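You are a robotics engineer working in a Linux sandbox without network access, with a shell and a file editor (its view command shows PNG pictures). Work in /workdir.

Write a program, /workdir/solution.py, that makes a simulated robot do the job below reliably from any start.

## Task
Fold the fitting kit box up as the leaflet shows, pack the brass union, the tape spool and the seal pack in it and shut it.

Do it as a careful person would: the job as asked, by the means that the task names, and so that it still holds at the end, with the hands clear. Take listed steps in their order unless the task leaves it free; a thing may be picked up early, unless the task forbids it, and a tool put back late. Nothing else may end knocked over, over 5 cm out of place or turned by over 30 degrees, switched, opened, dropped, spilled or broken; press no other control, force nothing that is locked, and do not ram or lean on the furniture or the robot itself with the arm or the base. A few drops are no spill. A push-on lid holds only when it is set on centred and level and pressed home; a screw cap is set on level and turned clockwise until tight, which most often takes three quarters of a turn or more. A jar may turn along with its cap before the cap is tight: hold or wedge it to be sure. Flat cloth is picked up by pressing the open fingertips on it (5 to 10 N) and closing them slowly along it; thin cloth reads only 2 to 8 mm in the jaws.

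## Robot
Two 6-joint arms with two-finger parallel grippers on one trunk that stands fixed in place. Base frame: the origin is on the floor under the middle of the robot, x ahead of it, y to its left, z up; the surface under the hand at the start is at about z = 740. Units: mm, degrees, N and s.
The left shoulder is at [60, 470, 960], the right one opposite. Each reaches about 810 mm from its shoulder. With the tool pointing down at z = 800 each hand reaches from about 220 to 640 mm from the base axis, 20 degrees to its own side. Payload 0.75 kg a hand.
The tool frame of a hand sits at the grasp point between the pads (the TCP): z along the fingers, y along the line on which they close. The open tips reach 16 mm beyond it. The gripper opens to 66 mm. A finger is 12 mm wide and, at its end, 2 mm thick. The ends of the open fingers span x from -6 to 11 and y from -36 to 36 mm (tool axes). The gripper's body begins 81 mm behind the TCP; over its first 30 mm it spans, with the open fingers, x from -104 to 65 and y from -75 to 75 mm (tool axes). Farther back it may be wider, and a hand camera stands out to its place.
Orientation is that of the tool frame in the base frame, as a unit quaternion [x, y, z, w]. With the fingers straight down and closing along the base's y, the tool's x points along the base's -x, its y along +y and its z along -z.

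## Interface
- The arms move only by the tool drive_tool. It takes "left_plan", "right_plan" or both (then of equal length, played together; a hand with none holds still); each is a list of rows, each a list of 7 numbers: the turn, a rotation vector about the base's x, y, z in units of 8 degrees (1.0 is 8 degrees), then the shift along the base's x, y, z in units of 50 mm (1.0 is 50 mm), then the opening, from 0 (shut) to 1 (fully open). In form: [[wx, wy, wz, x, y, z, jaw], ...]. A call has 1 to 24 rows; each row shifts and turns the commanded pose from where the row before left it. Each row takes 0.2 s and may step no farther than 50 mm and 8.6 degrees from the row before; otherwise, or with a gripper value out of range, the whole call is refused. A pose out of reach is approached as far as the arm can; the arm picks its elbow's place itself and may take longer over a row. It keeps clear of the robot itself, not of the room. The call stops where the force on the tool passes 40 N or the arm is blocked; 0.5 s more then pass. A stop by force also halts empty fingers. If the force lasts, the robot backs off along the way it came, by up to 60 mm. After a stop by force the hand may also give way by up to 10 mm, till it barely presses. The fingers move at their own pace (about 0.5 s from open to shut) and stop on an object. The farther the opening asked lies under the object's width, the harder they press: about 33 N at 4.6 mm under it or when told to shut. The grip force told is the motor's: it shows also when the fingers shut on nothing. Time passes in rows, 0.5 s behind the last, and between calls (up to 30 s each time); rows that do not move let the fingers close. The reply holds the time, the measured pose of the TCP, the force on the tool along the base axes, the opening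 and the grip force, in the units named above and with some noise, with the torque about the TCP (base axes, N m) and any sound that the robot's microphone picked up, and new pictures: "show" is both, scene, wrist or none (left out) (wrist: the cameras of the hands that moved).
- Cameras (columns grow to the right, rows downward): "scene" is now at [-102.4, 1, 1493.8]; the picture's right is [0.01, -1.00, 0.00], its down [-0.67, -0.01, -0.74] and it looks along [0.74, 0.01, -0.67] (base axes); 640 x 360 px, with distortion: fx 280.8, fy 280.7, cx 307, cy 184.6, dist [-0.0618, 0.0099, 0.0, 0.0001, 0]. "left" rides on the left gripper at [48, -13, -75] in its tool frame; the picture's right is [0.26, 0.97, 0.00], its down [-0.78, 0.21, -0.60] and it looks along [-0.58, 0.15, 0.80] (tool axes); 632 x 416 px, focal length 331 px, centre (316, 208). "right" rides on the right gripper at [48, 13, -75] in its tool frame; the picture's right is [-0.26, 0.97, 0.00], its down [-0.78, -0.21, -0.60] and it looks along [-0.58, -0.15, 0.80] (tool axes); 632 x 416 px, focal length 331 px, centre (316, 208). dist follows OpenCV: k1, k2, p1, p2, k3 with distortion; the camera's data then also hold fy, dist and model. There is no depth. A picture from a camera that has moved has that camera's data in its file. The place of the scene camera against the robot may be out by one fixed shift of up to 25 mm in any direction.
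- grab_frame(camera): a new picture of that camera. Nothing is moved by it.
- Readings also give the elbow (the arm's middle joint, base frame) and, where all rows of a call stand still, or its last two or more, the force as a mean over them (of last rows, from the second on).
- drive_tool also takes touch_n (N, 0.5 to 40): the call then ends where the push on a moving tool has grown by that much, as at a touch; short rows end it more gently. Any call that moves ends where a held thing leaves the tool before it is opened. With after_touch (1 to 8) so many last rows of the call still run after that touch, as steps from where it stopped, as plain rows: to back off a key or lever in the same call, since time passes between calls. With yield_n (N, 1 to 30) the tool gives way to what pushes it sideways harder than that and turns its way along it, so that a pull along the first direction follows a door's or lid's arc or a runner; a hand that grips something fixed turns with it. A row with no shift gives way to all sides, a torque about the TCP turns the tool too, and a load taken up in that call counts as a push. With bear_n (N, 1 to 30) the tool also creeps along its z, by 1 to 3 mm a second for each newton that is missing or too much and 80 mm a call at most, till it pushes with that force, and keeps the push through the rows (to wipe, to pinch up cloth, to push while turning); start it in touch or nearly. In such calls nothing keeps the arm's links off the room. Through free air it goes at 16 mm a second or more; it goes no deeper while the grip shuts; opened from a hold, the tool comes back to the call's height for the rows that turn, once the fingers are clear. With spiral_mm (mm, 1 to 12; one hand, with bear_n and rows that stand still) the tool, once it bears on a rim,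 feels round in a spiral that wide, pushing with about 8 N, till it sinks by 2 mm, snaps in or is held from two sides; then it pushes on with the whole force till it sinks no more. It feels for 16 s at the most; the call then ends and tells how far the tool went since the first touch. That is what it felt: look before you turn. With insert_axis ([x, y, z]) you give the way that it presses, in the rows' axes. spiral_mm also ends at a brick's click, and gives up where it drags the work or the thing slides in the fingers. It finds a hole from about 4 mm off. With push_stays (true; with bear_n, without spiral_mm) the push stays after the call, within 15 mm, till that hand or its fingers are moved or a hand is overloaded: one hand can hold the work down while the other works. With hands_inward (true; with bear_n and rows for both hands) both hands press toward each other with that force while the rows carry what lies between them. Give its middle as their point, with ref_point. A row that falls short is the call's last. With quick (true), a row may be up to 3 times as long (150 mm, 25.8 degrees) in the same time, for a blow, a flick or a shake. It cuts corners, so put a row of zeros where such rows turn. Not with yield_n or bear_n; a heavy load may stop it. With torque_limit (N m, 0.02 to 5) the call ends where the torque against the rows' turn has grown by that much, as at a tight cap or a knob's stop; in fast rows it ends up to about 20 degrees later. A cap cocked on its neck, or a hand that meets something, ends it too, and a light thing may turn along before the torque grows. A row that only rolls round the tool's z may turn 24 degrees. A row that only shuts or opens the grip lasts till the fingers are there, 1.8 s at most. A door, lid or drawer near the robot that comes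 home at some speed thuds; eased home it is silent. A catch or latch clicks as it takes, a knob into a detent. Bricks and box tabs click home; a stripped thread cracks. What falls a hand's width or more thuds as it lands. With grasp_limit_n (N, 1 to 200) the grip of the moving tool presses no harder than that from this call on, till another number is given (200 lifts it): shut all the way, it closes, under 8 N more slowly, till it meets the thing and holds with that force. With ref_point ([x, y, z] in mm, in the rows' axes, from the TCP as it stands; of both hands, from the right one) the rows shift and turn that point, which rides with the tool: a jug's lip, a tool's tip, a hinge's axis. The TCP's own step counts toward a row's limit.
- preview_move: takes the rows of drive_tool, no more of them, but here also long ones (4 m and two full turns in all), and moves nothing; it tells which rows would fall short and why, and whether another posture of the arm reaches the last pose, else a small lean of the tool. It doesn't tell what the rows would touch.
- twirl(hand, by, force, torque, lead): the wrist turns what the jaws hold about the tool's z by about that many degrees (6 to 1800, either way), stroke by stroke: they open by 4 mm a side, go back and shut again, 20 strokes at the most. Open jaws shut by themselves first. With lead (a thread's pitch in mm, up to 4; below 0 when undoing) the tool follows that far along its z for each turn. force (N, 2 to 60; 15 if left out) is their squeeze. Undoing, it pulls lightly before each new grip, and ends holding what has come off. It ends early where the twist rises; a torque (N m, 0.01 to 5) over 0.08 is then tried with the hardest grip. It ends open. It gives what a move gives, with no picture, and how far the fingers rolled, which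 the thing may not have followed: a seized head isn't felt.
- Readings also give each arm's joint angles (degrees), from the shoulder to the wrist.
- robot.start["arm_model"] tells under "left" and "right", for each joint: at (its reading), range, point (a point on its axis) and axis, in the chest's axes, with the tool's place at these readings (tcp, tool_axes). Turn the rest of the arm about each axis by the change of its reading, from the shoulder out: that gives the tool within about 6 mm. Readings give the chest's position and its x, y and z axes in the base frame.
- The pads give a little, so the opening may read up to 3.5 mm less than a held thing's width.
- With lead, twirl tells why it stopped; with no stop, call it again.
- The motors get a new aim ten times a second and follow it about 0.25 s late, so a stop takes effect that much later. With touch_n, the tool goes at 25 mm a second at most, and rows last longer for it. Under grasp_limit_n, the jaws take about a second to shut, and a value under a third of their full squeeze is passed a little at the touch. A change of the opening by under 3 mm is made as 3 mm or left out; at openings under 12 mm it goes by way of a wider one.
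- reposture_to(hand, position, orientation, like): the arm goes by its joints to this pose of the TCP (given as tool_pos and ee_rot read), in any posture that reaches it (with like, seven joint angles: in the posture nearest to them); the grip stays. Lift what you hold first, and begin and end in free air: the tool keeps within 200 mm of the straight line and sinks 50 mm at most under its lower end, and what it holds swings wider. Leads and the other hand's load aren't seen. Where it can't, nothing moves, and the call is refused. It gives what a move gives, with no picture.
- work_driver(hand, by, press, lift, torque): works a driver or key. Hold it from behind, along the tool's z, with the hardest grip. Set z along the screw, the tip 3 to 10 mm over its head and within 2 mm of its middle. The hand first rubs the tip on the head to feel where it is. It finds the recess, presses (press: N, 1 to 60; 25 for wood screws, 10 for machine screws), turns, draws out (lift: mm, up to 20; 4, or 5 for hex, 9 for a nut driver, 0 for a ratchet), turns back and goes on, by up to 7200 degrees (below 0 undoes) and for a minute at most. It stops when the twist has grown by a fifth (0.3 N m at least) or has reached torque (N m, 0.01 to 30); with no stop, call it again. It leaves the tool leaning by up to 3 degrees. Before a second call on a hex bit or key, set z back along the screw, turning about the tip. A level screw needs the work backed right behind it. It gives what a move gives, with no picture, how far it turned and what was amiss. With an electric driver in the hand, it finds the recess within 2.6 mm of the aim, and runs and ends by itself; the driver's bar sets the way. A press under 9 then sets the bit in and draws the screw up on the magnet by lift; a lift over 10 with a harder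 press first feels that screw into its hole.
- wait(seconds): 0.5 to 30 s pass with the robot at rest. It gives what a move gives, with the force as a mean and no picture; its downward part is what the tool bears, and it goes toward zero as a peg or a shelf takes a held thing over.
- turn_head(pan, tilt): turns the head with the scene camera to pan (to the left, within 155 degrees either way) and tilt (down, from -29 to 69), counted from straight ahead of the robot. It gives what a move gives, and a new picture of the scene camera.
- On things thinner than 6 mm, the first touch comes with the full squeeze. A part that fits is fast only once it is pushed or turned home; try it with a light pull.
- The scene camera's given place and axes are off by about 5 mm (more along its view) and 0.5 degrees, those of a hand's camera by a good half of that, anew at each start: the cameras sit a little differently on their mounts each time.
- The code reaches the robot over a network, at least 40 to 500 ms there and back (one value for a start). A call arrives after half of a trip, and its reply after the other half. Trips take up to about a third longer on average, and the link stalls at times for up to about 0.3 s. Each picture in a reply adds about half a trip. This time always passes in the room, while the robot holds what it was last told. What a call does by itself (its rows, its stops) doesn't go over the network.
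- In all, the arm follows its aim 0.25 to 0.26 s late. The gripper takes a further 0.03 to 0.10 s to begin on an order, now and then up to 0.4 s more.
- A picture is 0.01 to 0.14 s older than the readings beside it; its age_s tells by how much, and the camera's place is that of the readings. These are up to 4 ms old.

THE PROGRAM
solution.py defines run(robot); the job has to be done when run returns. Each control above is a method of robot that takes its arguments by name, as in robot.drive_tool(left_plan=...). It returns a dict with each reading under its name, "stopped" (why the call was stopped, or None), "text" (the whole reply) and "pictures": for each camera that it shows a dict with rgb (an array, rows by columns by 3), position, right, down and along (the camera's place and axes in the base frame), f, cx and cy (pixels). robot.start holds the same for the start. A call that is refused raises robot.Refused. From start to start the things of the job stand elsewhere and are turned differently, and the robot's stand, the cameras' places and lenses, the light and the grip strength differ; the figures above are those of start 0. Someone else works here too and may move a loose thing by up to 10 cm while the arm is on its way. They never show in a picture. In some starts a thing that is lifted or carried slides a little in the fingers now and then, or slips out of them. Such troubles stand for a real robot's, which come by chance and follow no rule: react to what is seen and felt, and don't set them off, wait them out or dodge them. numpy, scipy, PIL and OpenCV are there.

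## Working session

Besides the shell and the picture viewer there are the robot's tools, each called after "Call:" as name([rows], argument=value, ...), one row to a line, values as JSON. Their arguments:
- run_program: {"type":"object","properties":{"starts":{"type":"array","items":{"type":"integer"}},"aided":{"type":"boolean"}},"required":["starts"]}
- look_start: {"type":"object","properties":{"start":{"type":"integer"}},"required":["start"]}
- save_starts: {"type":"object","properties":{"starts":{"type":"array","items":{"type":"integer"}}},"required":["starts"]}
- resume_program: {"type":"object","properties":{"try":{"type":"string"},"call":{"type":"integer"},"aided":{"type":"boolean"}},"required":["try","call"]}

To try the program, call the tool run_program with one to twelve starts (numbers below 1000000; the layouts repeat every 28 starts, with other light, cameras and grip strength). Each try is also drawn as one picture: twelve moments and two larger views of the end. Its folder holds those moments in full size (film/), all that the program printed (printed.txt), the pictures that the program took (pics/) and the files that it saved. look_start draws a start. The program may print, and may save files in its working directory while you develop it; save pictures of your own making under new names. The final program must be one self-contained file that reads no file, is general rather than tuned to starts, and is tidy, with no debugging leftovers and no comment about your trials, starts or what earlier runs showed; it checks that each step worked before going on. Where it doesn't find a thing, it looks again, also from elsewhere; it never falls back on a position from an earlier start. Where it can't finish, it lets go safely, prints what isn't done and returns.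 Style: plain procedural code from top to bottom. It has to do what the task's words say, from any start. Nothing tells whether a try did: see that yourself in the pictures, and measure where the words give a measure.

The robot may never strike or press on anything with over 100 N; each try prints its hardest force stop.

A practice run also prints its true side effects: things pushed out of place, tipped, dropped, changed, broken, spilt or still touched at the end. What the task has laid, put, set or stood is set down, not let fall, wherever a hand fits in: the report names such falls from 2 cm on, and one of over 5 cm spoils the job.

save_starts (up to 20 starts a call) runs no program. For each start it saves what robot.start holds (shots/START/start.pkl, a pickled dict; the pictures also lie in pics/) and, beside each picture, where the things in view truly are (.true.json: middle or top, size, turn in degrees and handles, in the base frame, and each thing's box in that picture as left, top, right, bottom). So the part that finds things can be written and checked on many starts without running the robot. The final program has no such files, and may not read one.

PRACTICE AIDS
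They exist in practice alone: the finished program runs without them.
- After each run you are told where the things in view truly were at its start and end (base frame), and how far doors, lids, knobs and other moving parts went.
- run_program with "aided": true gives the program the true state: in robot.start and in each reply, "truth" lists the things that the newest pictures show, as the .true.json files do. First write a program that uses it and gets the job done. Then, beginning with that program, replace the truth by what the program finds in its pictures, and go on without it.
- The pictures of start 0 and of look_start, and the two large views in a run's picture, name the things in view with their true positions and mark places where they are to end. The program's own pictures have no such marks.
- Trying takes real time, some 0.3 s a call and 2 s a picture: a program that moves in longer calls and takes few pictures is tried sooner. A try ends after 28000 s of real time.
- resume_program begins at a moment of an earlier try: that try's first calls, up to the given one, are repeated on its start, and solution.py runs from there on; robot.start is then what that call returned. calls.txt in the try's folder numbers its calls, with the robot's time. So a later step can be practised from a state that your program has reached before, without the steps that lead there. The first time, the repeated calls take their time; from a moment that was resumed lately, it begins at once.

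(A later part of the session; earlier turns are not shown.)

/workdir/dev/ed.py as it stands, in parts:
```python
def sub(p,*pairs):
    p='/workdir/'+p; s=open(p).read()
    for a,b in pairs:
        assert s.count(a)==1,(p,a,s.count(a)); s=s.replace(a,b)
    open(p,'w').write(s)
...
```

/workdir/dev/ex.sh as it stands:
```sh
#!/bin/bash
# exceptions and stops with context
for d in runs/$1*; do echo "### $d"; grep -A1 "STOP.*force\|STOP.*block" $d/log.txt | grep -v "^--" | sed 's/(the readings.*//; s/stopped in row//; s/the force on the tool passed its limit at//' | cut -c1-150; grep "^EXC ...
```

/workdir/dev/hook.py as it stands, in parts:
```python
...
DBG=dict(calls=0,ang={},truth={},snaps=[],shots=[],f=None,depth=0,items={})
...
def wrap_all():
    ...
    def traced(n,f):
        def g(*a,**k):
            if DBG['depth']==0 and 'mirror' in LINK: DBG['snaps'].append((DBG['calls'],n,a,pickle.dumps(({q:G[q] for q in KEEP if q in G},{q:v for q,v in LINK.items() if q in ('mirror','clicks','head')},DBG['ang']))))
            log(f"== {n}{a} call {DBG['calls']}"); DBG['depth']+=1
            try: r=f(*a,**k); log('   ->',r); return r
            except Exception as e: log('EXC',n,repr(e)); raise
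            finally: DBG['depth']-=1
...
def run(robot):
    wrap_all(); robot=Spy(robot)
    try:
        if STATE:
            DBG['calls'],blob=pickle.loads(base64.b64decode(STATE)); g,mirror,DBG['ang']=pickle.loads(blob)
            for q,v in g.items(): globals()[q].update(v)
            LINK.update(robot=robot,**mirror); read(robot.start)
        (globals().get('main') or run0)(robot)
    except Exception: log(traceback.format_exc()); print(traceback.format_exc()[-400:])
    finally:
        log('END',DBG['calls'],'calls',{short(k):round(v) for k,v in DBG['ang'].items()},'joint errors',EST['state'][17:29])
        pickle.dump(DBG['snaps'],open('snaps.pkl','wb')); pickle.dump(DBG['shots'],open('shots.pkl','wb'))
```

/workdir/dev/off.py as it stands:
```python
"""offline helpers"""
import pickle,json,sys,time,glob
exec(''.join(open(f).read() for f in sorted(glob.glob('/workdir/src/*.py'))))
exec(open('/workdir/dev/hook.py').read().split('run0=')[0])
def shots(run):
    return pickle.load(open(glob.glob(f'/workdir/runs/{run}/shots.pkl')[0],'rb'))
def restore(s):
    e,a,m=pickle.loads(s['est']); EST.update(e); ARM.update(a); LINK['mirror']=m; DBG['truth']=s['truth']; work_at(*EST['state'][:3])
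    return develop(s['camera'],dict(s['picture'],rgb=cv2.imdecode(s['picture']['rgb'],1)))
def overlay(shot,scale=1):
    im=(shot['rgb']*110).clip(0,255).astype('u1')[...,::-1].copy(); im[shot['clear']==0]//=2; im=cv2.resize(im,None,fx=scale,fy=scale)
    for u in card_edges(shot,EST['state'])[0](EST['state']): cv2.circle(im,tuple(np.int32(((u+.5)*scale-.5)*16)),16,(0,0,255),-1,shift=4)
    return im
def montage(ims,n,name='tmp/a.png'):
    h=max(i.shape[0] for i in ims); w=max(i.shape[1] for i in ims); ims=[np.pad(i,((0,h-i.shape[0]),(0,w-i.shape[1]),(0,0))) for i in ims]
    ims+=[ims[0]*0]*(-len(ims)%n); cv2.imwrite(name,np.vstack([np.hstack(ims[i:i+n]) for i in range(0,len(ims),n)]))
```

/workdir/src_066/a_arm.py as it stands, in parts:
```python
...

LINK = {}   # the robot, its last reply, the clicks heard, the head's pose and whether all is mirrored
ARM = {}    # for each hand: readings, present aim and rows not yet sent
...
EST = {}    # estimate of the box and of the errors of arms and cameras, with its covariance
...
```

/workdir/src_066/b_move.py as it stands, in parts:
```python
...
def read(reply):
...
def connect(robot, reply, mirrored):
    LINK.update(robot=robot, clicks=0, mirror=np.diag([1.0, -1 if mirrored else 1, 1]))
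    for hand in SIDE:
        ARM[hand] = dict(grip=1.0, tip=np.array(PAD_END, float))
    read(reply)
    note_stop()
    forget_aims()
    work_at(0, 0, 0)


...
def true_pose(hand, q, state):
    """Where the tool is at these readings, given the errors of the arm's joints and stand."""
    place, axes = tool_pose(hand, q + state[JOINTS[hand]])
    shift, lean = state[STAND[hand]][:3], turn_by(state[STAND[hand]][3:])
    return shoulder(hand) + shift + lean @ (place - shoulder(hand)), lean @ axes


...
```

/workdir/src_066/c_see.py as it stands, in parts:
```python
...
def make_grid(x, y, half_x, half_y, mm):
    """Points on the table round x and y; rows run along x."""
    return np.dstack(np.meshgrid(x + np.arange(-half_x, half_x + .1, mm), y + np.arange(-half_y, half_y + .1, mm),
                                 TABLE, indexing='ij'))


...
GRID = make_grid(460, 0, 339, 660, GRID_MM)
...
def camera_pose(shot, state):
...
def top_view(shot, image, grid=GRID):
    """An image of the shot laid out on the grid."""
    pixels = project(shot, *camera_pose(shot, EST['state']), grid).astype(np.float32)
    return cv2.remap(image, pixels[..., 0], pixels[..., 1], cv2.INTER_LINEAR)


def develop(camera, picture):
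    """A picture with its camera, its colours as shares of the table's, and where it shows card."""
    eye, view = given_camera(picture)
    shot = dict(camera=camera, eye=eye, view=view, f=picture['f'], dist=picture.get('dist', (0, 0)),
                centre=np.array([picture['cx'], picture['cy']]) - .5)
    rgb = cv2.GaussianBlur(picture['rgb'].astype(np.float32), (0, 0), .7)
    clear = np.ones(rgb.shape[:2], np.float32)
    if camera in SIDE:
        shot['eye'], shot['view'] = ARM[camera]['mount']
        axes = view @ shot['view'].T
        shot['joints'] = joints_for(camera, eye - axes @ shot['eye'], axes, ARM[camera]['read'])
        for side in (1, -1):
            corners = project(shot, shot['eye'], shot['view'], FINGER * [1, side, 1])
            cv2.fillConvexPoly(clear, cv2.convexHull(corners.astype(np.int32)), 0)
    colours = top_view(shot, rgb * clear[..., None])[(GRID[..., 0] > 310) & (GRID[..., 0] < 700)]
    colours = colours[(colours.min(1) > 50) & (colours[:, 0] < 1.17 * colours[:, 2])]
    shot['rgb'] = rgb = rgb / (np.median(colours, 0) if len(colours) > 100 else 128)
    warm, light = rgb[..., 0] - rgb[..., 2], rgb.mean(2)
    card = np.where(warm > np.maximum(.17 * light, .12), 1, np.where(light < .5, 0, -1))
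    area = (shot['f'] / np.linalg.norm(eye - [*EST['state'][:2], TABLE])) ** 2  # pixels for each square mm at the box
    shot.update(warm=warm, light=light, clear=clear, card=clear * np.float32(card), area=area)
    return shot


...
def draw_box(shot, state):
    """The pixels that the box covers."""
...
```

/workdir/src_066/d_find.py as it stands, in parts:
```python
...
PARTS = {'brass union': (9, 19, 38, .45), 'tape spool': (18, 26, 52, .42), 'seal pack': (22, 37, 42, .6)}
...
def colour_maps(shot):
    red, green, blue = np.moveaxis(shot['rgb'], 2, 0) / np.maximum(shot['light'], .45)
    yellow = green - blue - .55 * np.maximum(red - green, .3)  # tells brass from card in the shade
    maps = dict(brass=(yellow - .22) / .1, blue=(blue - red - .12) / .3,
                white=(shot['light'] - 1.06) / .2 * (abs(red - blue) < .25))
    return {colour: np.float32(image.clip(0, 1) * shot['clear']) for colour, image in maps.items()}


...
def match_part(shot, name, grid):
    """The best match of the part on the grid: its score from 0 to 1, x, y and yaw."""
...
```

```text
truly, at the start (base frame, mm): fitting kit box middle [375.0, 116.0, 741.0], turned 159.0 degrees; brass union middle [532.0, 298.0, 752.0], turned 163.0 degrees; fitting kit box inside top [374.0, 115.0, 743.0], turned 159.0 degrees; tape spool middle [363.0, 408.0, 749.0], turned 139.0 degrees; seal pack middle [397.0, -334.0, 751.0], turned 42.0 degrees; fitting kit box back wall middle [335.0, 16.0, 741.0], turned to -0.0 degrees (shut 90.0, open 0.0); fitting kit box lid middle [298.0, -79.0, 741.0], turned to 0.0 degrees (shut 90.0, open 0.0); fitting kit box right lid wing middle [207.0, -46.0, 741.0], turned to 0.0 degrees (shut 90.0, open 0.0); fitting kit box right back ear middle [236.0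, 56.0, 741.0], turned to 0.0 degrees (shut 90.0, open 0.0); fitting kit box right front ear middle [314.0, 255.0, 741.0], turned to -0.0 degrees (shut 90.0, open 0.0); fitting kit box left lid wing middle [387.0, -117.0, 741.0], turned to 0.0 degrees (shut 90.0, open 0.0); fitting kit box front wall middle [414.0, 216.0, 741.0], turned to -0.0 degrees (shut 90.0, open 0.0); fitting kit box wall top middle [424.0, 243.0, 741.0], turned to -0.0 degrees (shut 90.0, open 0.0); fitting kit box left back ear middle [435.0, -22.0, 741.0], turned to 0.0 degrees (shut 90.0, open 0.0); fitting kit box lid flap middle [263.0, -169.0, 741.0], turned to 0.0 degrees (shut 90.0, open 0.0); fitting kit box inner wall middle [435.0, 270.0, 741.0], turned to 0.0 degrees (shut 90.0, open 0.0)
truly, at the end (base frame, mm): fitting kit box middle [385.0, 5.0, 741.0], turned -177.0 degrees; brass union middle [357.0, 32.0, 755.0], turned 97.0 degrees; fitting kit box inside top [385.0, 3.0, 743.0], turned -177.0 degrees; tape spool middle [363.0, 408.0, 749.0], turned 139.0 degrees; seal pack middle [498.0, -377.0, 751.0], turned 42.0 degrees; fitting kit box lid flap middle [399.0, -236.0, 885.0], turned to 62.1 degrees (shut 90.0, open 0.0); fitting kit box right lid wing middle [320.0, -173.0, 836.0], turned to 96.0 degrees (shut 90.0, open 0.0); fitting kit box lid middle [396.0, -178.0, 818.0], turned to -0.2 degrees (shut 90.0, open 0.0); fitting kit box left lid wing middle [471.0, -165.0, 836.0], turned to 91.9 degrees (shut 90.0, open 0.0)
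truly, parts that move: fitting kit box back wall turns from 90 (shut) to 0 (open) degrees: -0 at the start, -2.6 to 62.3 on the way, 37.1 at the end; fitting kit box lid turns from 90 (shut) to 0 (open) degrees: 0 at the start, -2.5 to 10.4 on the way, -0.2 at the end; fitting kit box right lid wing turns from 90 (shut) to 0 (open) degrees: 0 at the start, 0 to 163.6 on the way, 96 at the end; fitting kit box right back ear turns from 90 (shut) to 0 (open) degrees: 0 at the start, -39 to 153.3 on the way, 89.2 at the end; fitting kit box right front ear turns from 90 (shut) to 0 (open) degrees: -0 at the start, -39 to 154.1 on the way, 90 at the end; fitting kit box left lid wing turns from 90 (shut) to 0 (open) degrees: 0 at the start, 0 to 156.6 on the way, 91.9 at the end; fitting kit box front wall turns from 90 (shut) to 0 (open) degrees: -0 at the start, -1.7 to 90.5 on the way, 89.4 at the end; fitting kit box wall top turns from 90 (shut) to 0 (open) degrees: -0 at the start, -0 to 96.9 on the way, 90 at the end
Stopped, because the tape spool is not where it was seen.  Not done: packing the parts; shutting the lid.

start 36: the program ran to its end; ended at 827 s after 351 calls; force stops 0; side effects: none; picture: runs/067_start36/film.png
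truly, at the start (base frame, mm): fitting kit box middle [484.0, 187.0, 741.0], turned -172.0 degrees; brass union middle [583.0, 369.0, 752.0], turned -75.0 degrees; fitting kit box inside top [484.0, 185.0, 743.0], turned -172.0 degrees; tape spool middle [448.0, 462.0, 749.0], turned 77.0 degrees; seal pack middle [502.0, -245.0, 751.0], turned 122.0 degrees; fitting kit box right lid wing middle [417.0, -37.0, 741.0], turned to 0.0 degrees (shut 90.0, open 0.0); fitting kit box right back ear middle [392.0, 66.0, 741.0], turned to 0.0 degrees (shut 90.0, open 0.0); fitting kit box lid middle [512.0, -21.0, 741.0], turned to 0.0 degrees (shut 90.0, open 0.0); fitting kit box back wall middle [499.0, 81.0, 741.0], turned to -0.0 degrees (shut 90.0, open 0.0); fitting kit box right side middle [378.0, 172.0, 741.0], turned to -0.0 degrees (shut 90.0, open 0.0); fitting kit box lid flap middle [526.0, -117.0, 741.0], turned to 0.0 degrees (shut 90.0, open 0.0); fitting kit box inner wall middle [461.0, 350.0, 741.0], turned to -0.0 degrees (shut 90.0, open 0.0); fitting kit box right front ear middle [363.0, 279.0, 741.0], turned to -0.0 degrees (shut 90.0, open 0.0); fitting kit box wall top middle [465.0, 322.0, 741.0], turned to -0.0 degrees (shut 90.0, open 0.0); fitting kit box front wall middle [469.0, 293.0, 741.0], turned to -0.0 degrees (shut 90.0, open 0.0); fitting kit box left lid wing middle [609.0, -11.0, 741.0], turned to 0.0 degrees (shut 90.0, open 0.0)
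truly, at the end (base frame, mm): fitting kit box middle [384.0, 19.0, 741.0], turned -178.0 degrees; brass union middle [354.0, 48.0, 755.0], turned -167.0 degrees; fitting kit box inside top [384.0, 17.0, 743.0], turned -178.0 degrees; tape spool middle [414.0, 53.0, 752.0], turned -12.0 degrees; seal pack middle [357.0, -20.0, 754.0], turned -89.0 degrees; fitting kit box wall top middle [381.0, 97.0, 793.0], turned to 88.7 degrees (shut 90.0, open 0.0); fitting kit box front wall middle [381.0, 100.0, 767.0], turned to 89.4 degrees (shut 90.0, open 0.0); fitting kit box inner wall middle [382.0, 93.0, 767.0], turned to 90.5 degrees (shut 90.0, open 0.0); fitting kit box back wall middle [387.0, -64.0, 767.0], turned to 87.7 degrees (shut 90.0, open 0.0); fitting kit box lid middle [384.0, 11.0, 789.0], turned to 94.8 degrees (shut 90.0, open 0.0); fitting kit box right side middle [303.0, 16.0, 767.0], turned to 89.7 degrees (shut 90.0, open 0.0); fitting kit box left side middle [466.0, 21.0, 767.0], turned to 89.7 degrees (shut 90.0, open 0.0)
truly, parts that move: fitting kit box right lid wing turns from 90 (shut) to 0 (open) degrees: 0 at the start, 0 to 156.6 on the way, 91.1 at the end; fitting kit box right back ear turns from 90 (shut) to 0 (open) degrees: 0 at the start, -44.4 to 153.7 on the way, 89.5 at the end; fitting kit box lid turns from 90 (shut) to 0 (open) degrees: 0 at the start, -1.9 to 94.8 on the way, 94.8 at the end; fitting kit box back wall turns from 90 (shut) to 0 (open) degrees: -0 at the start, -2.7 to 90.5 on the way, 87.7 at the end; fitting kit box right side turns from 90 (shut) to 0 (open) degrees: -0 at the start, -0 to 150.9 on the way, 89.7 at the end; fitting kit box lid flap turns from 90 (shut) to 0 (open) degrees: 0 at the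 start, -11.6 to 125.1 on the way, 85 at the end; fitting kit box inner wall turns from 90 (shut) to 0 (open) degrees: -0 at the start, -0 to 110.7 on the way, 90.5 at the end; fitting kit box right front ear turns from 90 (shut) to 0 (open) degrees: -0 at the start, -44.5 to 153.7 on the way, 89.8 at the end
The box is folded, packed and shut.

start 35: the program ran to its end; ended at 803 s after 336 calls; force stops 0; side effects: none; picture: runs/067_start35/film.png
truly, at the start (base frame, mm): fitting kit box middle [367.0, 135.0, 741.0], turned -174.0 degrees; brass union middle [359.0, 409.0, 752.0], turned -1.0 degrees; fitting kit box inside top [367.0, 133.0, 743.0], turned -174.0 degrees; tape spool middle [556.0, 307.0, 749.0], turned -176.0 degrees; seal pack middle [288.0, -223.0, 751.0], turned -32.0 degrees; fitting kit box lid middle [390.0, -73.0, 741.0], turned to 0.0 degrees (shut 90.0, open 0.0); fitting kit box right lid wing middle [295.0, -87.0, 741.0], turned to 0.0 degrees (shut 90.0, open 0.0); fitting kit box back wall middle [379.0, 28.0, 741.0], turned to -0.0 degrees (shut 90.0, open 0.0); fitting kit box right back ear middle [273.0, 17.0, 741.0], turned to 0.0 degrees (shut 90.0, open 0.0); fitting kit box lid flap middle [401.0, -170.0, 741.0], turned to 0.0 degrees (shut 90.0, open 0.0); fitting kit box left lid wing middle [487.0, -65.0, 741.0], turned to 0.0 degrees (shut 90.0, open 0.0); fitting kit box inner wall middle [348.0, 299.0, 741.0], turned to -0.0 degrees (shut 90.0, open 0.0); fitting kit box left back ear middle [485.0, 41.0, 741.0], turned to 0.0 degrees (shut 90.0, open 0.0); fitting kit box wall top middle [352.0, 270.0, 741.0], turned to -0.0 degrees (shut 90.0, open 0.0); fitting kit box left front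 ear middle [461.0, 254.0, 741.0], turned to -0.0 degrees (shut 90.0, open 0.0); fitting kit box front wall middle [355.0, 242.0, 741.0], turned to -0.0 degrees (shut 90.0, open 0.0)
truly, at the end (base frame, mm): fitting kit box middle [391.0, 13.0, 741.0], turned -177.0 degrees; brass union middle [357.0, 42.0, 755.0], turned -77.0 degrees; fitting kit box inside top [391.0, 11.0, 743.0], turned -177.0 degrees; tape spool middle [421.0, 43.0, 752.0], turned 115.0 degrees; seal pack middle [426.0, -15.0, 754.0], turned 91.0 degrees; fitting kit box wall top middle [387.0, 91.0, 793.0], turned to 88.7 degrees (shut 90.0, open 0.0); fitting kit box front wall middle [387.0, 94.0, 767.0], turned to 89.4 degrees (shut 90.0, open 0.0); fitting kit box inner wall middle [388.0, 87.0, 767.0], turned to 90.4 degrees (shut 90.0, open 0.0); fitting kit box back wall middle [395.0, -70.0, 767.0], turned to 87.6 degrees (shut 90.0, open 0.0); fitting kit box lid middle [391.0, 6.0, 790.0], turned to 94.0 degrees (shut 90.0, open 0.0); fitting kit box right side middle [309.0, 9.0, 767.0], turned to 89.7 degrees (shut 90.0, open 0.0); fitting kit box right lid wing middle [315.0, 5.0, 770.0], turned to 91.9 degrees (shut 90.0, open 0.0); fitting kit box left side middle [472.0, 16.0, 767.0], turned to 89.7 degrees (shut 90.0, open 0.0); box leaflet middle [737.0, 93.0, 873.0], turned -81.0 degrees
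truly, parts that move: fitting kit box lid turns from 90 (shut) to 0 (open) degrees: 0 at the start, -1.4 to 94 on the way, 94 at the end; fitting kit box right lid wing turns from 90 (shut) to 0 (open) degrees: 0 at the start, 0 to 160.2 on the way, 91.9 at the end; fitting kit box back wall turns from 90 (shut) to 0 (open) degrees: -0 at the start, -2.7 to 90.5 on the way, 87.6 at the end; fitting kit box right back ear turns from 90 (shut) to 0 (open) degrees: 0 at the start, -40.8 to 154.3 on the way, 89.6 at the end; fitting kit box lid flap turns from 90 (shut) to 0 (open) degrees: 0 at the start, -8 to 125.7 on the way, 85.7 at the end; fitting kit box left lid wing turns from 90 (shut) to 0 (open) degrees: 0 at the start, 0 to 157.7 on the way, 91.9 at the end; fitting kit box inner wall turns from 90 (shut) to 0 (open) degrees: -0 at the start, -0 to 107.4 on the way, 90.4 at the end; fitting kit box left back ear turns from 90 (shut) to 0 (open) degrees: 0 at the start, -47.2 to 152.7 on the way, 89.6 at the end
The box is folded, packed and shut.
```

```bash
cd /workdir; dev/ex.sh 067; grep -n "== pack" runs/067_start44/log.txt | head -3; awk '/== pack/{p=1} p' runs/067_start44/log.txt | cut -c1-170 | sed -n 18,50p; for s in 34 39; do echo S$s; grep -o "\(brass\|tape \|seal \)\[[^]]*\]" runs/067_start$s/log.txt | tail -8; done; grep "tape spool" runs/067_start44/log.txt | head -5
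```

```text
### runs/067_start31
### runs/067_start33
### runs/067_start34
### runs/067_start35
### runs/067_start36
### runs/067_start37
EXC pack RuntimeError('the tape spool is not where it was seen')
### runs/067_start39
### runs/067_start42
### runs/067_start44
EXC pack RuntimeError('the tape spool is not where it was seen')
EXC pack RuntimeError('the tape spool is not where it was seen')
EXC pack RuntimeError('the tape spool is not where it was seen')
EXC pack RuntimeError('the tape spool is not where it was seen')
EXC pack RuntimeError('the tape spool is not where it was seen')
EXC pack RuntimeError('the tape spool is not where it was seen')
EXC pack RuntimeError('the tape spool is not where it was seen')
### runs/067_start45
### runs/067_start47
### runs/067_start53
274:== pack('brass union', {}) call 239
293:== pack('brass union', {'brass union': array([ 30, -28])}) call 258
297:== pack('tape spool', {'brass union': array([ 30, -28])}) call 260
#258 660s park:355 l[63 -499 260] e[-1 1 0] g66 box[-0 -2 1]
-> False
== pack('brass union', {'brass union': array([ 30, -28])}) call 258
#259 fit scene 1.00 at 385 3 182 err [-0.3 -1.7 -0.6] flap54/62 s-86/89 e--95/90
match scene brass union 0.93 [358 30 0] err 1 -2
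-> True
== pack('tape spool', {'brass union': array([ 30, -28])}) call 260
#261 fit scene 1.00 at 385 3 182 err [-0.1 -1.7 -0.6] flap55/62 s-86/89 e--95/90
match scene tape spool 0.68 [364 405 0] err 1 -3
match scene brass union 0.93 [358 30 0] err 1 -2
match scene seal pack 0.82 [493 -378 45] err -5 -1
#264 666s pick:849 l[365 404 71] e[1 -1 -4] g66
match left tape spool 0.21 [361 406 0] err -2 -2
EXC pack RuntimeError('the tape spool is not where it was seen')
#266 668s let_go:893 l[365 404 70] e[0 -1 -1] g66 r[299 -500 262] e[0 0 0] g66
#267 669s let_go:900 l[365 404 70] e[0 -1 -1] g66
#268 670s let_go:900 r[299 -500 262] e[0 0 0] g66
#269 673s let_go:906 l[365 403 132] e[0 -1 1] g66 r[299 -500 262] e[0 0 0] g66
#270 675s park:355 l[302 498 260] e[2 -2 0] g66 r[300 -500 258] e[0 0 -2] g66
#271 fit scene 1.00 at 385 3 182 err [-0.2 -1.6 -0.6] flap55/62 s-86/89 e--95/90
== pack('tape spool', {'brass union': array([ 30, -28])}) call 271
#272 fit scene 1.00 at 385 3 182 err [-0.2 -1.7 -0.6] flap55/62 s-86/89 e--95/90
match scene tape spool 0.68 [364 405 0] err 1 -3
match scene brass union 0.93 [358 30 0] err 1 -2
match scene seal pack 0.82 [493 -378 45] err -5 -1
#275 682s pick:849 l[360 407 71] e[-4 2 -4] g66
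match left tape spool 0.20 [362 406 0] err -1 -2
EXC pack RuntimeError('the tape spool is not where it was seen')
#277 683s let_go:893 l[359 407 71] e[-1 0 -0] g66 r[300 -500 258] e[0 0 -0] g66
#278 684s let_go:900 l[359 407 71] e[-1 0 0] g66
#279 686s let_go:900 r[300 -500 258] e[0 0 0] g66
#280 688s let_go:906 l[359 408 133] e[-2 1 2] g66 r[300 -500 258] e[0 0 0] g66
#281 690s park:355 l[300 500 259] e[0 0 -1] g66 r[300 -501 261] e[0 -1 1] g66
S34
seal [357 34 823 1]
seal [360 28 754 0]
brass[360 -30 755 0]
tape [420 -28 752 0]
seal [358 33 754 0]
brass[358 -27 755 0]
tape [418 -25 752 0]
seal [357 37 754 0]
S39
seal [353 30 754 0]
brass[353 -29 755 0]
tape [415 -23 752 0]
seal [351 37 754 0]
seal [352 40 754 0]
brass[352 -25 755 0]
tape [415 -19 752 0]
seal [351 43 754 0]
== move_aside('tape spool',) call 23
match scene tape spool 0.68 [364 405 0] err 1 -3
match scene tape spool 0.68 [364 405 0] err 1 -3
match scene tape spool 0.69 [364 405 0] err 1 -3
== pack('tape spool', {'brass union': array([ 30, -28])}) call 260
```

```bash
cd /workdir && grep -B8 -A12 "EXC" runs/067_start37/log.txt | cut -c1-150 | head -40; cat > tmp/q4.py <<'E'
exec(open('dev/off.py').read())
ims=[]
for run,calls in (('067_start44',(265,)),('067_start37',None)):
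    for s in shots(run):
        if s['camera']=='scene' or s['call']<240: continue
        if calls and s['call'] not in calls: continue
        shot=restore(s)
        if not calls:
            t=s['truth'].get('tape spool')
            if not t: continue
            r=match0(shot,'tape spool',make_grid(*t['centre'][:2],60,60,1)) if 0 else match_part(shot,'tape spool',make_grid(*t['centre'][:2],60,60,1))
            if r[0]>.5 or r[0]<.1: continue
        raw=cv2.imdecode(s['picture']['rgb'],1)[...,::-1]
        m=colour_maps(shot)
        print(run,s['call'],(raw[...,::-1][200,100]/shot['rgb'][200,100]).round())
        ims+= [raw.copy(), (np.dstack([m['blue'],m['white'],m['brass']])*255).astype('u1')]
        break
montage(ims,2)
E
python3 tmp/q4.py
```

```text
#292 fit scene 1.00 at 381 6 182 err [0.9 4.9 0.3] flap57/62 s+92/89
match scene tape spool 0.66 [475 396 0] err -3 2
match scene brass union 0.93 [352 27 0] err 1 5
match scene seal pack 0.82 [535 -378 27] err 4 8
#295 689s pick:849 l[476 397 74] e[1 1 -1] g66
match left tape spool 0.79 [475 398 0] err -3 4
#297 691s pick:857 l[476 398 40] e[1 0 -0] g66 tape [434 333 749 0]
match left tape spool 0.36 [432 337 0] err -2 4
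EXC pack RuntimeError('the tape spool is not where it was seen')
#299 692s let_go:893 l[475 398 40] e[0 1 -0] g66 r[298 -500 260] e[0 0 0] g66
#300 694s let_go:900 l[476 398 40] e[0 1 0] g66
#301 695s let_go:900 r[298 -500 260] e[0 0 0] g66
#302 697s let_go:906 l[475 399 118] e[0 1 -2] g66 r[297 -500 260] e[0 0 0] g66
#303 700s park:355 l[300 502 261] e[0 2 1] g66 r[300 -500 258] e[0 0 -2] g66
#304 fit scene 1.00 at 381 6 182 err [0.8 5. 0.4] flap56/62 s+92/89
== pack('tape spool', {'brass union': array([ 30, -28])}) call 304
#305 fit scene 1.00 at 381 6 182 err [0.8 5. 0.4] flap56/62 s+92/89
match scene tape spool 0.68 [430 336 0] err -4 3
match scene brass union 0.93 [352 27 0] err 1 5
match scene seal pack 0.82 [535 -378 27] err 4 8
#308 705s pick:849 l[430 337 74] e[0 1 -1] g66
067_start44 265 [ 71.  94. 119.]
067_start37 252 [133. 143. 151.]
```

View /workdir/tmp/a.png

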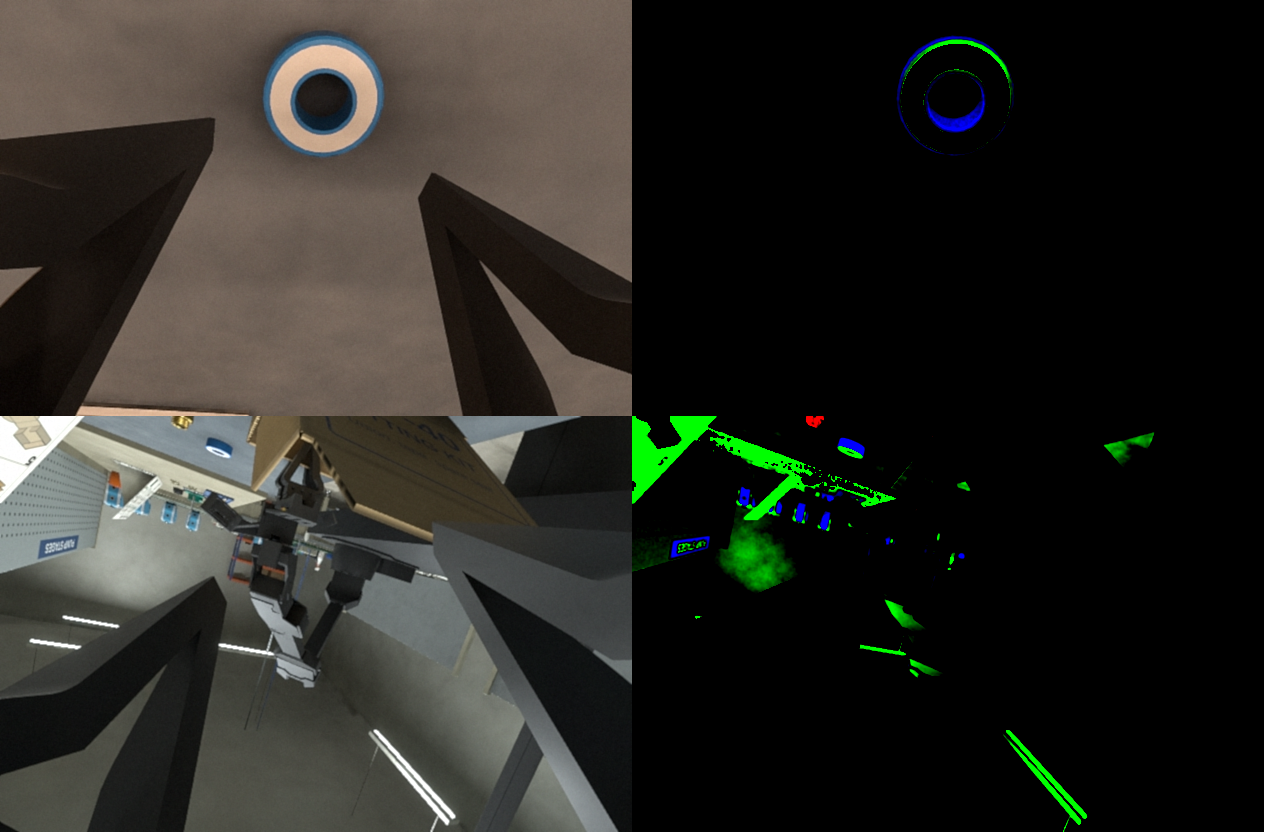

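```bash
cd /workdir && cat > tmp/q5.py <<'E'
exec(open('dev/off.py').read())
import os
DBG['f']=open('/dev/null','w')
for run in sorted(glob.glob('runs/067_*')+glob.glob('runs/065_*')):
    run=os.path.basename(run); out={}
    for s in shots(run)[2:]:
        if s['camera']=='scene' and s['call']%7: continue
        shot=restore(s)
        if not EST['state'][0]: continue
        raw=cv2.GaussianBlur(cv2.imdecode(s['picture']['rgb'],1).astype('f4'),(0,0),.7)
        free=shot['clear']*(1-cv2.dilate(draw_box(shot,EST['state']),np.ones((15,15))))
        c=top_view(shot,raw*free[...,None])[(GRID[...,0]>310)&(GRID[...,0]<700)]; c=c[c.min(1)>40]
        if len(c)>300: out.setdefault(s['camera'],[]).append(np.median(c,0))
    print(run,' | '.join(f"{k[0]} R/B {np.percentile(np.array(v)[:,0]/np.array(v)[:,2],[0,50,100]).round(2).tolist()} G {np.percentile(np.array(v)[:,1],[0,100]).round().astype(int).tolist()}" for k,v in sorted(out.items())))
E
python3 tmp/q5.py
```

```text
065_start1 l R/B [0.87, 0.89, 0.9] G [109, 143] | r R/B [0.96, 0.97, 0.99] G [86, 168] | s R/B [0.89, 0.89, 0.89] G [132, 137]
065_start12 l R/B [0.99, 1.0, 1.02] G [118, 158] | r R/B [0.91, 0.92, 0.94] G [84, 160] | s R/B [0.96, 0.96, 0.96] G [134, 140]
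065_start13 l R/B [1.05, 1.06, 1.09] G [96, 120] | r R/B [0.98, 1.01, 1.04] G [87, 167] | s R/B [1.04, 1.04, 1.05] G [108, 113]
065_start17 l R/B [0.89, 0.9, 0.9] G [124, 142] | r R/B [0.93, 0.94, 0.94] G [129, 172] | s R/B [0.92, 0.92, 0.92] G [149, 149]
065_start19 l R/B [0.95, 0.96, 0.97] G [107, 143] | r R/B [0.9, 0.92, 0.94] G [83, 175] | s R/B [1.08, 1.08, 1.09] G [121, 125]
065_start2 l R/B [0.97, 0.98, 1.0] G [107, 152] | r R/B [0.9, 0.91, 0.93] G [78, 145] | s R/B [0.91, 0.91, 0.91] G [129, 132]
065_start20 l R/B [0.88, 0.89, 0.9] G [113, 139] | r R/B [0.95, 0.96, 0.97] G [79, 147] | s R/B [0.83, 0.83, 0.83] G [125, 129]
065_start21 l R/B [0.96, 0.97, 1.0] G [107, 138] | r R/B [0.98, 0.99, 0.99] G [78, 143] | s R/B [0.97, 0.97, 0.97] G [117, 124]
065_start22 l R/B [0.97, 0.97, 0.98] G [121, 156] | r R/B [0.91, 0.92, 0.92] G [86, 177] | s R/B [0.86, 0.86, 0.86] G [152, 159]
065_start24 l R/B [0.9, 0.91, 0.92] G [117, 146] | r R/B [0.93, 0.94, 0.96] G [91, 159] | s R/B [0.88, 0.88, 0.88] G [131, 137]
065_start26 l R/B [0.85, 0.85, 0.87] G [103, 136] | r R/B [0.91, 0.91, 0.93] G [79, 178] | s R/B [0.91, 0.92, 0.92] G [121, 126]
065_start27 l R/B [0.97, 0.99, 1.01] G [115, 157] | r R/B [0.97, 0.98, 0.99] G [81, 149] | s R/B [0.97, 0.97, 0.97] G [140, 148]
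067_start31 l R/B [0.92, 0.92, 0.94] G [115, 160] | r R/B [0.99, 1.0, 1.0] G [80, 166] | s R/B [1.02, 1.02, 1.02] G [133, 140]
067_start33 l R/B [0.98, 1.0, 1.02] G [80, 155] | r R/B [0.95, 0.96, 0.97] G [83, 187] | s R/B [0.98, 0.98, 0.99] G [128, 132]
067_start34 l R/B [0.9, 0.91, 0.92] G [84, 123] | r R/B [0.92, 0.93, 0.94] G [75, 134] | s R/B [0.9, 0.9, 0.9] G [128, 132]
067_start35 l R/B [0.9, 0.91, 0.92] G [97, 133] | r R/B [0.93, 0.94, 0.95] G [79, 137] | s R/B [1.03, 1.03, 1.03] G [108, 111]
067_start36 l R/B [0.92, 0.92, 0.94] G [95, 130] | r R/B [0.92, 0.92, 0.93] G [77, 165] | s R/B [0.9, 0.9, 0.9] G [130, 135]
067_start37 l R/B [0.84, 0.85, 0.87] G [83, 114] | r R/B [0.85, 0.87, 0.89] G [86, 145] | s R/B [1.02, 1.02, 1.02] G [110, 115]
067_start39 l R/B [0.99, 1.0, 1.04] G [103, 157] | r R/B [0.98, 1.0, 1.02] G [85, 161] | s R/B [0.96, 0.96, 0.97] G [139, 143]
067_start42 l R/B [0.95, 0.96, 0.98] G [89, 139] | r R/B [0.91, 0.92, 0.93] G [74, 154] | s R/B [0.92, 0.92, 0.93] G [133, 139]
067_start44 l R/B [1.28, 1.3, 1.34] G [71, 114] | r R/B [0.93, 0.94, 0.99] G [75, 137] | s R/B [0.97, 0.97, 0.97] G [105, 109]
067_start45 l R/B [0.92, 0.93, 0.94] G [123, 154] | r R/B [0.92, 0.92, 0.93] G [91, 189] | s R/B [0.96, 0.96, 0.96] G [141, 147]
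067_start47 l R/B [0.84, 0.85, 0.85] G [104, 142] | r R/B [0.82, 0.83, 0.84] G [84, 168] | s R/B [0.79, 0.79, 0.79] G [116, 119]
067_start53 l R/B [0.9, 0.92, 0.94] G [85, 128] | r R/B [0.94, 0.96, 0.98] G [79, 152] | s R/B [0.88, 0.88, 0.88] G [122, 130]
```

```bash
cd /workdir && cat > tmp/e.py <<'E'
exec(open('dev/ed.py').read())
sub('src/c_see.py',
("def develop(camera, picture):",'''def table_colour(shot, rgb):
    """The colour of the bare table.  Each camera has its own cast, which its first and wide view tells."""
    colours = top_view(shot, rgb)[(GRID[..., 0] > 310) & (GRID[..., 0] < 700)]
    colours = colours[colours.min(1) > 40]
    warmth = colours[:, 0] / colours[:, 2]
    if shot['camera'] not in LINK['table']:
        LINK['table'][shot['camera']] = np.median(colours[warmth <= np.percentile(warmth, 30)], 0)
    first = LINK['table'][shot['camera']]
    colours = colours[warmth < 1.2 * first[0] / first[2]]
    return np.median(colours, 0) if len(colours) > 100 else first


def develop(camera, picture):'''),
('''    colours = top_view(shot, rgb * clear[..., None])[(GRID[..., 0] > 310) & (GRID[..., 0] < 700)]
    colours = colours[(colours.min(1) > 50) & (colours[:, 0] < 1.17 * colours[:, 2])]
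    shot['rgb'] = rgb = rgb / (np.median(colours, 0) if len(colours) > 100 else 128)
''','''    shot['rgb'] = rgb = rgb / table_colour(shot, rgb * clear[..., None])
'''))
sub('src/b_move.py',("LINK.update(robot=robot, clicks=0, mirror","LINK.update(robot=robot, clicks=0, table={}, mirror"))
sub('src/a_arm.py',("LINK = {}   # the robot, its last reply, the clicks heard, the head's pose and whether all is mirrored","LINK = {}   # the robot, its last reply, the clicks heard, the head's pose, the table's colours, and the mirroring"))
sub('dev/hook.py',("('mirror','clicks','head')","('mirror','clicks','head','table')"),("LINK.update(robot=robot,**mirror)","LINK.update(robot=robot,**{'table':{},**mirror})"))
sub('dev/off.py',("def shots(run):\n","def shots(run):\n    LINK['table']={}\n"))
E
python3 tmp/e.py
cat > tmp/q6.py <<'E'
exec(open('dev/off.py').read())
import os
DBG['f']=open('/dev/null','w')
for run in sorted(glob.glob('runs/067_*')+glob.glob('runs/065_*')):
    run=os.path.basename(run); seen=set(); s0=''; low={}
    for s in shots(run):
        c=s['camera']
        if c in seen and (c=='scene' or s['call']<235): continue
        shot=restore(s)
        if c not in seen:
            seen.add(c); raw=cv2.GaussianBlur(cv2.imdecode(s['picture']['rgb'],1).astype('f4'),(0,0),.7)*shot['clear'][...,None]
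            col=top_view(shot,raw)[(GRID[...,0]>310)&(GRID[...,0]<700)]; col=col[col.min(1)>40]; t=LINK['table'][c]
            s0+=f" {c[0]} {t[0]/t[2]:.2f} share {(col[:,0]/col[:,2]<1.2*t[0]/t[2]).mean():.2f} n{len(col)}"
        else:
            eye=camera_pose(shot,EST['state'])[0]
            for n in PARTS:
                t=s['truth'].get(n)
                if t:
                    p=np.array(t['centre'])*[1,LINK['mirror'][1,1],1]; tip=true_pose(c,shot['joints'],EST['state'])[0]
                    if np.linalg.norm((p-tip)[:2])<25 and 15<tip[2]-p[2]<100: low[n]=min(low.get(n,1),match_part(shot,n,make_grid(*p[:2],40,40,1))[0])
    print(run,s0,{k[:4]:round(v,2) for k,v in low.items()})
E
python3 tmp/q6.py
```

```text
065_start1  s 0.88 share 0.77 n56865 l 0.89 share 0.55 n21287 r 0.97 share 0.51 n20629 {'bras': 0.75, 'tape': 0.76, 'seal': 0.85}
065_start12  s 0.95 share 0.76 n56861 l 1.00 share 0.53 n21064 r 0.93 share 0.45 n20440 {'bras': 0.78, 'tape': 0.79, 'seal': 0.85}
065_start13  s 1.03 share 0.75 n56726 l 1.06 share 0.39 n20998 r 1.01 share 0.45 n20512 {'bras': 0.78, 'tape': 0.78, 'seal': 0.85}
065_start17  s 0.91 share 0.77 n56869 l 0.89 share 0.45 n21398 r 0.94 share 0.43 n22427 {}
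065_start19  s 1.07 share 0.83 n56849 l 0.95 share 0.58 n21319 r 0.91 share 0.55 n20721 {'bras': 0.78, 'tape': 0.78, 'seal': 0.82}
065_start2  s 0.90 share 0.75 n56842 l 0.98 share 0.34 n20849 r 0.91 share 0.39 n21439 {'bras': 0.75, 'tape': 0.77, 'seal': 0.83}
065_start20  s 0.82 share 0.75 n56825 l 0.89 share 0.34 n20930 r 0.96 share 0.39 n20561 {'bras': 0.75, 'tape': 0.77, 'seal': 0.86}
065_start21  s 0.96 share 0.79 n56812 l 0.97 share 0.59 n21843 r 0.97 share 0.40 n21394 {'bras': 0.78, 'tape': 0.79, 'seal': 0.84}
065_start22  s 0.85 share 0.79 n56859 l 0.97 share 0.51 n21262 r 0.91 share 0.41 n20948 {'bras': 0.77, 'tape': 0.79, 'seal': 0.85}
065_start24  s 0.87 share 0.79 n56852 l 0.90 share 0.58 n21411 r 0.94 share 0.47 n20453 {'bras': 0.78, 'tape': 0.79, 'seal': 0.86}
065_start26  s 0.91 share 0.73 n56849 l 0.85 share 0.35 n20943 r 0.91 share 0.40 n20806 {'bras': 0.75, 'tape': 0.77, 'seal': 0.83}
065_start27  s 0.96 share 0.76 n56848 l 0.98 share 0.46 n21397 r 0.98 share 0.49 n20710 {'bras': 0.75, 'tape': 0.78, 'seal': 0.85}
067_start31  s 1.01 share 0.82 n56848 l 0.92 share 0.63 n20996 r 1.00 share 0.57 n20293 {'bras': 0.78, 'tape': 0.77, 'seal': 0.86}
067_start33  s 0.98 share 0.78 n56802 l 0.99 share 0.62 n20566 r 0.96 share 0.36 n21037 {'bras': 0.77, 'tape': 0.75, 'seal': 0.84}
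067_start34  s 0.89 share 0.80 n56855 l 0.91 share 0.46 n19797 r 0.92 share 0.65 n20947 {'bras': 0.77, 'tape': 0.78, 'seal': 0.82}
067_start35  s 1.02 share 0.81 n56718 l 0.90 share 0.49 n18818 r 0.93 share 0.45 n20485 {'bras': 0.75, 'tape': 0.78, 'seal': 0.83}
067_start36  s 0.89 share 0.76 n56814 l 0.93 share 0.47 n21206 r 0.92 share 0.47 n21022 {'bras': 0.75, 'tape': 0.76, 'seal': 0.84}
067_start37  s 1.01 share 0.76 n56834 l 0.85 share 0.34 n20611 r 0.86 share 0.50 n21265 {'bras': 0.8, 'tape': 0.79, 'seal': 0.84}
067_start39  s 0.95 share 0.78 n56863 l 1.01 share 0.40 n20799 r 1.00 share 0.57 n21650 {'bras': 0.77, 'tape': 0.77, 'seal': 0.84}
067_start42  s 0.91 share 0.79 n56857 l 0.96 share 0.52 n20759 r 0.91 share 0.43 n20852 {'bras': 0.75, 'tape': 0.78, 'seal': 0.84}
067_start44  s 0.96 share 0.83 n56802 l 1.28 share 0.55 n20469 r 0.94 share 0.48 n20678 {'bras': 0.78, 'tape': 0.78}
067_start45  s 0.95 share 0.78 n56853 l 0.93 share 0.43 n21323 r 0.92 share 0.46 n20719 {'bras': 0.77, 'tape': 0.79, 'seal': 0.84}
067_start47  s 0.78 share 0.81 n56792 l 0.85 share 0.59 n21594 r 0.82 share 0.56 n20498 {'bras': 0.77, 'tape': 0.79, 'seal': 0.83}
067_start53  s 0.87 share 0.75 n56818 l 0.93 share 0.45 n21402 r 0.97 share 0.30 n20930 {'bras': 0.78, 'tape': 0.78, 'seal': 0.85}
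```

Call:
save_starts(starts=[2000,2001,2002,2003,2004,2005,2006,2007,2008,2009,2010,2011,2012,2013,2014,2015,2016,2017,2018,2019])

```text
shots/2000: start.pkl, pics/000_scene.true.json, pics/000_right.true.json, pics/000_left.true.json
shots/2001: start.pkl, pics/000_scene.true.json, pics/000_right.true.json, pics/000_left.true.json
shots/2002: start.pkl, pics/000_scene.true.json, pics/000_right.true.json, pics/000_left.true.json
shots/2003: start.pkl, pics/000_scene.true.json, pics/000_right.true.json, pics/000_left.true.json
shots/2004: start.pkl, pics/000_scene.true.json, pics/000_right.true.json, pics/000_left.true.json
shots/2005: start.pkl, pics/000_scene.true.json, pics/000_right.true.json, pics/000_left.true.json
shots/2006: start.pkl, pics/000_scene.true.json, pics/000_right.true.json, pics/000_left.true.json
shots/2007: start.pkl, pics/000_scene.true.json, pics/000_right.true.json, pics/000_left.true.json
shots/2008: start.pkl, pics/000_scene.true.json, pics/000_right.true.json, pics/000_left.true.json
shots/2009: start.pkl, pics/000_scene.true.json, pics/000_right.true.json, pics/000_left.true.json
shots/2010: start.pkl, pics/000_scene.true.json, pics/000_right.true.json, pics/000_left.true.json
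shots/2011: start.pkl, pics/000_scene.true.json, pics/000_right.true.json, pics/000_left.true.json
shots/2012: start.pkl, pics/000_scene.true.json, pics/000_right.true.json, pics/000_left.true.json
shots/2013: start.pkl, pics/000_scene.true.json, pics/000_right.true.json, pics/000_left.true.json
shots/2014: start.pkl, pics/000_scene.true.json, pics/000_right.true.json, pics/000_left.true.json
shots/2015: start.pkl, pics/000_scene.true.json, pics/000_right.true.json, pics/000_left.true.json
shots/2016: start.pkl, pics/000_scene.true.json, pics/000_right.true.json, pics/000_left.true.json
shots/2017: start.pkl, pics/000_scene.true.json, pics/000_right.true.json, pics/000_left.true.json
shots/2018: start.pkl, pics/000_scene.true.json, pics/000_right.true.json, pics/000_left.true.json
shots/2019: start.pkl, pics/000_scene.true.json, pics/000_right.true.json, pics/000_left.true.json
```

Call:
save_starts(starts=[2020,2021,2022,2023,2024,2025,2026,2027,2028,2029,2030,2031,2032,2033,2034,2035,2036,2037,2038,2039])

```text
shots/2020: start.pkl, pics/000_scene.true.json, pics/000_right.true.json, pics/000_left.true.json
shots/2021: start.pkl, pics/000_scene.true.json, pics/000_right.true.json, pics/000_left.true.json
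shots/2022: start.pkl, pics/000_scene.true.json, pics/000_right.true.json, pics/000_left.true.json
shots/2023: start.pkl, pics/000_scene.true.json, pics/000_right.true.json, pics/000_left.true.json
shots/2024: start.pkl, pics/000_scene.true.json, pics/000_right.true.json, pics/000_left.true.json
shots/2025: start.pkl, pics/000_scene.true.json, pics/000_right.true.json, pics/000_left.true.json
shots/2026: start.pkl, pics/000_scene.true.json, pics/000_right.true.json, pics/000_left.true.json
shots/2027: start.pkl, pics/000_scene.true.json, pics/000_right.true.json, pics/000_left.true.json
shots/2028: start.pkl, pics/000_scene.true.json, pics/000_right.true.json, pics/000_left.true.json
shots/2029: start.pkl, pics/000_scene.true.json, pics/000_right.true.json, pics/000_left.true.json
shots/2030: start.pkl, pics/000_scene.true.json, pics/000_right.true.json, pics/000_left.true.json
shots/2031: start.pkl, pics/000_scene.true.json, pics/000_right.true.json, pics/000_left.true.json
shots/2032: start.pkl, pics/000_scene.true.json, pics/000_right.true.json, pics/000_left.true.json
shots/2033: start.pkl, pics/000_scene.true.json, pics/000_right.true.json, pics/000_left.true.json
shots/2034: start.pkl, pics/000_scene.true.json, pics/000_right.true.json, pics/000_left.true.json
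shots/2035: start.pkl, pics/000_scene.true.json, pics/000_right.true.json, pics/000_left.true.json
shots/2036: start.pkl, pics/000_scene.true.json, pics/000_right.true.json, pics/000_left.true.json
shots/2037: start.pkl, pics/000_scene.true.json, pics/000_right.true.json, pics/000_left.true.json
shots/2038: start.pkl, pics/000_scene.true.json, pics/000_right.true.json, pics/000_left.true.json
shots/2039: start.pkl, pics/000_scene.true.json, pics/000_right.true.json, pics/000_left.true.json
```

Call:
save_starts(starts=[2040,2041,2042,2043,2044,2045,2046,2047,2048,2049,2050,2051,2052,2053,2054,2055,2056,2057,2058,2059])

```text
shots/2040: start.pkl, pics/000_scene.true.json, pics/000_right.true.json, pics/000_left.true.json
shots/2041: start.pkl, pics/000_scene.true.json, pics/000_right.true.json, pics/000_left.true.json
shots/2042: start.pkl, pics/000_scene.true.json, pics/000_right.true.json, pics/000_left.true.json
shots/2043: start.pkl, pics/000_scene.true.json, pics/000_right.true.json, pics/000_left.true.json
shots/2044: start.pkl, pics/000_scene.true.json, pics/000_right.true.json, pics/000_left.true.json
shots/2045: start.pkl, pics/000_scene.true.json, pics/000_right.true.json, pics/000_left.true.json
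shots/2046: start.pkl, pics/000_scene.true.json, pics/000_right.true.json, pics/000_left.true.json
shots/2047: start.pkl, pics/000_scene.true.json, pics/000_right.true.json, pics/000_left.true.json
shots/2048: start.pkl, pics/000_scene.true.json, pics/000_right.true.json, pics/000_left.true.json
shots/2049: start.pkl, pics/000_scene.true.json, pics/000_right.true.json, pics/000_left.true.json
shots/2050: start.pkl, pics/000_scene.true.json, pics/000_right.true.json, pics/000_left.true.json
shots/2051: start.pkl, pics/000_scene.true.json, pics/000_right.true.json, pics/000_left.true.json
shots/2052: start.pkl, pics/000_scene.true.json, pics/000_right.true.json, pics/000_left.true.json
shots/2053: start.pkl, pics/000_scene.true.json, pics/000_right.true.json, pics/000_left.true.json
shots/2054: start.pkl, pics/000_scene.true.json, pics/000_right.true.json, pics/000_left.true.json
shots/2055: start.pkl, pics/000_scene.true.json, pics/000_right.true.json, pics/000_left.true.json
shots/2056: start.pkl, pics/000_scene.true.json, pics/000_right.true.json, pics/000_left.true.json
shots/2057: start.pkl, pics/000_scene.true.json, pics/000_right.true.json, pics/000_left.true.json
shots/2058: start.pkl, pics/000_scene.true.json, pics/000_right.true.json, pics/000_left.true.json
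shots/2059: start.pkl, pics/000_scene.true.json, pics/000_right.true.json, pics/000_left.true.json
```

Call:
save_starts(starts=[2060,2061,2062,2063,2064,2065,2066,2067,2068,2069,2070,2071,2072,2073,2074,2075,2076,2077,2078,2079])

```text
shots/2060: start.pkl, pics/000_scene.true.json, pics/000_right.true.json, pics/000_left.true.json
shots/2061: start.pkl, pics/000_scene.true.json, pics/000_right.true.json, pics/000_left.true.json
shots/2062: start.pkl, pics/000_scene.true.json, pics/000_right.true.json, pics/000_left.true.json
shots/2063: start.pkl, pics/000_scene.true.json, pics/000_right.true.json, pics/000_left.true.json
shots/2064: start.pkl, pics/000_scene.true.json, pics/000_right.true.json, pics/000_left.true.json
shots/2065: start.pkl, pics/000_scene.true.json, pics/000_right.true.json, pics/000_left.true.json
shots/2066: start.pkl, pics/000_scene.true.json, pics/000_right.true.json, pics/000_left.true.json
shots/2067: start.pkl, pics/000_scene.true.json, pics/000_right.true.json, pics/000_left.true.json
shots/2068: start.pkl, pics/000_scene.true.json, pics/000_right.true.json, pics/000_left.true.json
shots/2069: start.pkl, pics/000_scene.true.json, pics/000_right.true.json, pics/000_left.true.json
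shots/2070: start.pkl, pics/000_scene.true.json, pics/000_right.true.json, pics/000_left.true.json
shots/2071: start.pkl, pics/000_scene.true.json, pics/000_right.true.json, pics/000_left.true.json
shots/2072: start.pkl, pics/000_scene.true.json, pics/000_right.true.json, pics/000_left.true.json
shots/2073: start.pkl, pics/000_scene.true.json, pics/000_right.true.json, pics/000_left.true.json
shots/2074: start.pkl, pics/000_scene.true.json, pics/000_right.true.json, pics/000_left.true.json
shots/2075: start.pkl, pics/000_scene.true.json, pics/000_right.true.json, pics/000_left.true.json
shots/2076: start.pkl, pics/000_scene.true.json, pics/000_right.true.json, pics/000_left.true.json
shots/2077: start.pkl, pics/000_scene.true.json, pics/000_right.true.json, pics/000_left.true.json
shots/2078: start.pkl, pics/000_scene.true.json, pics/000_right.true.json, pics/000_left.true.json
shots/2079: start.pkl, pics/000_scene.true.json, pics/000_right.true.json, pics/000_left.true.json
```

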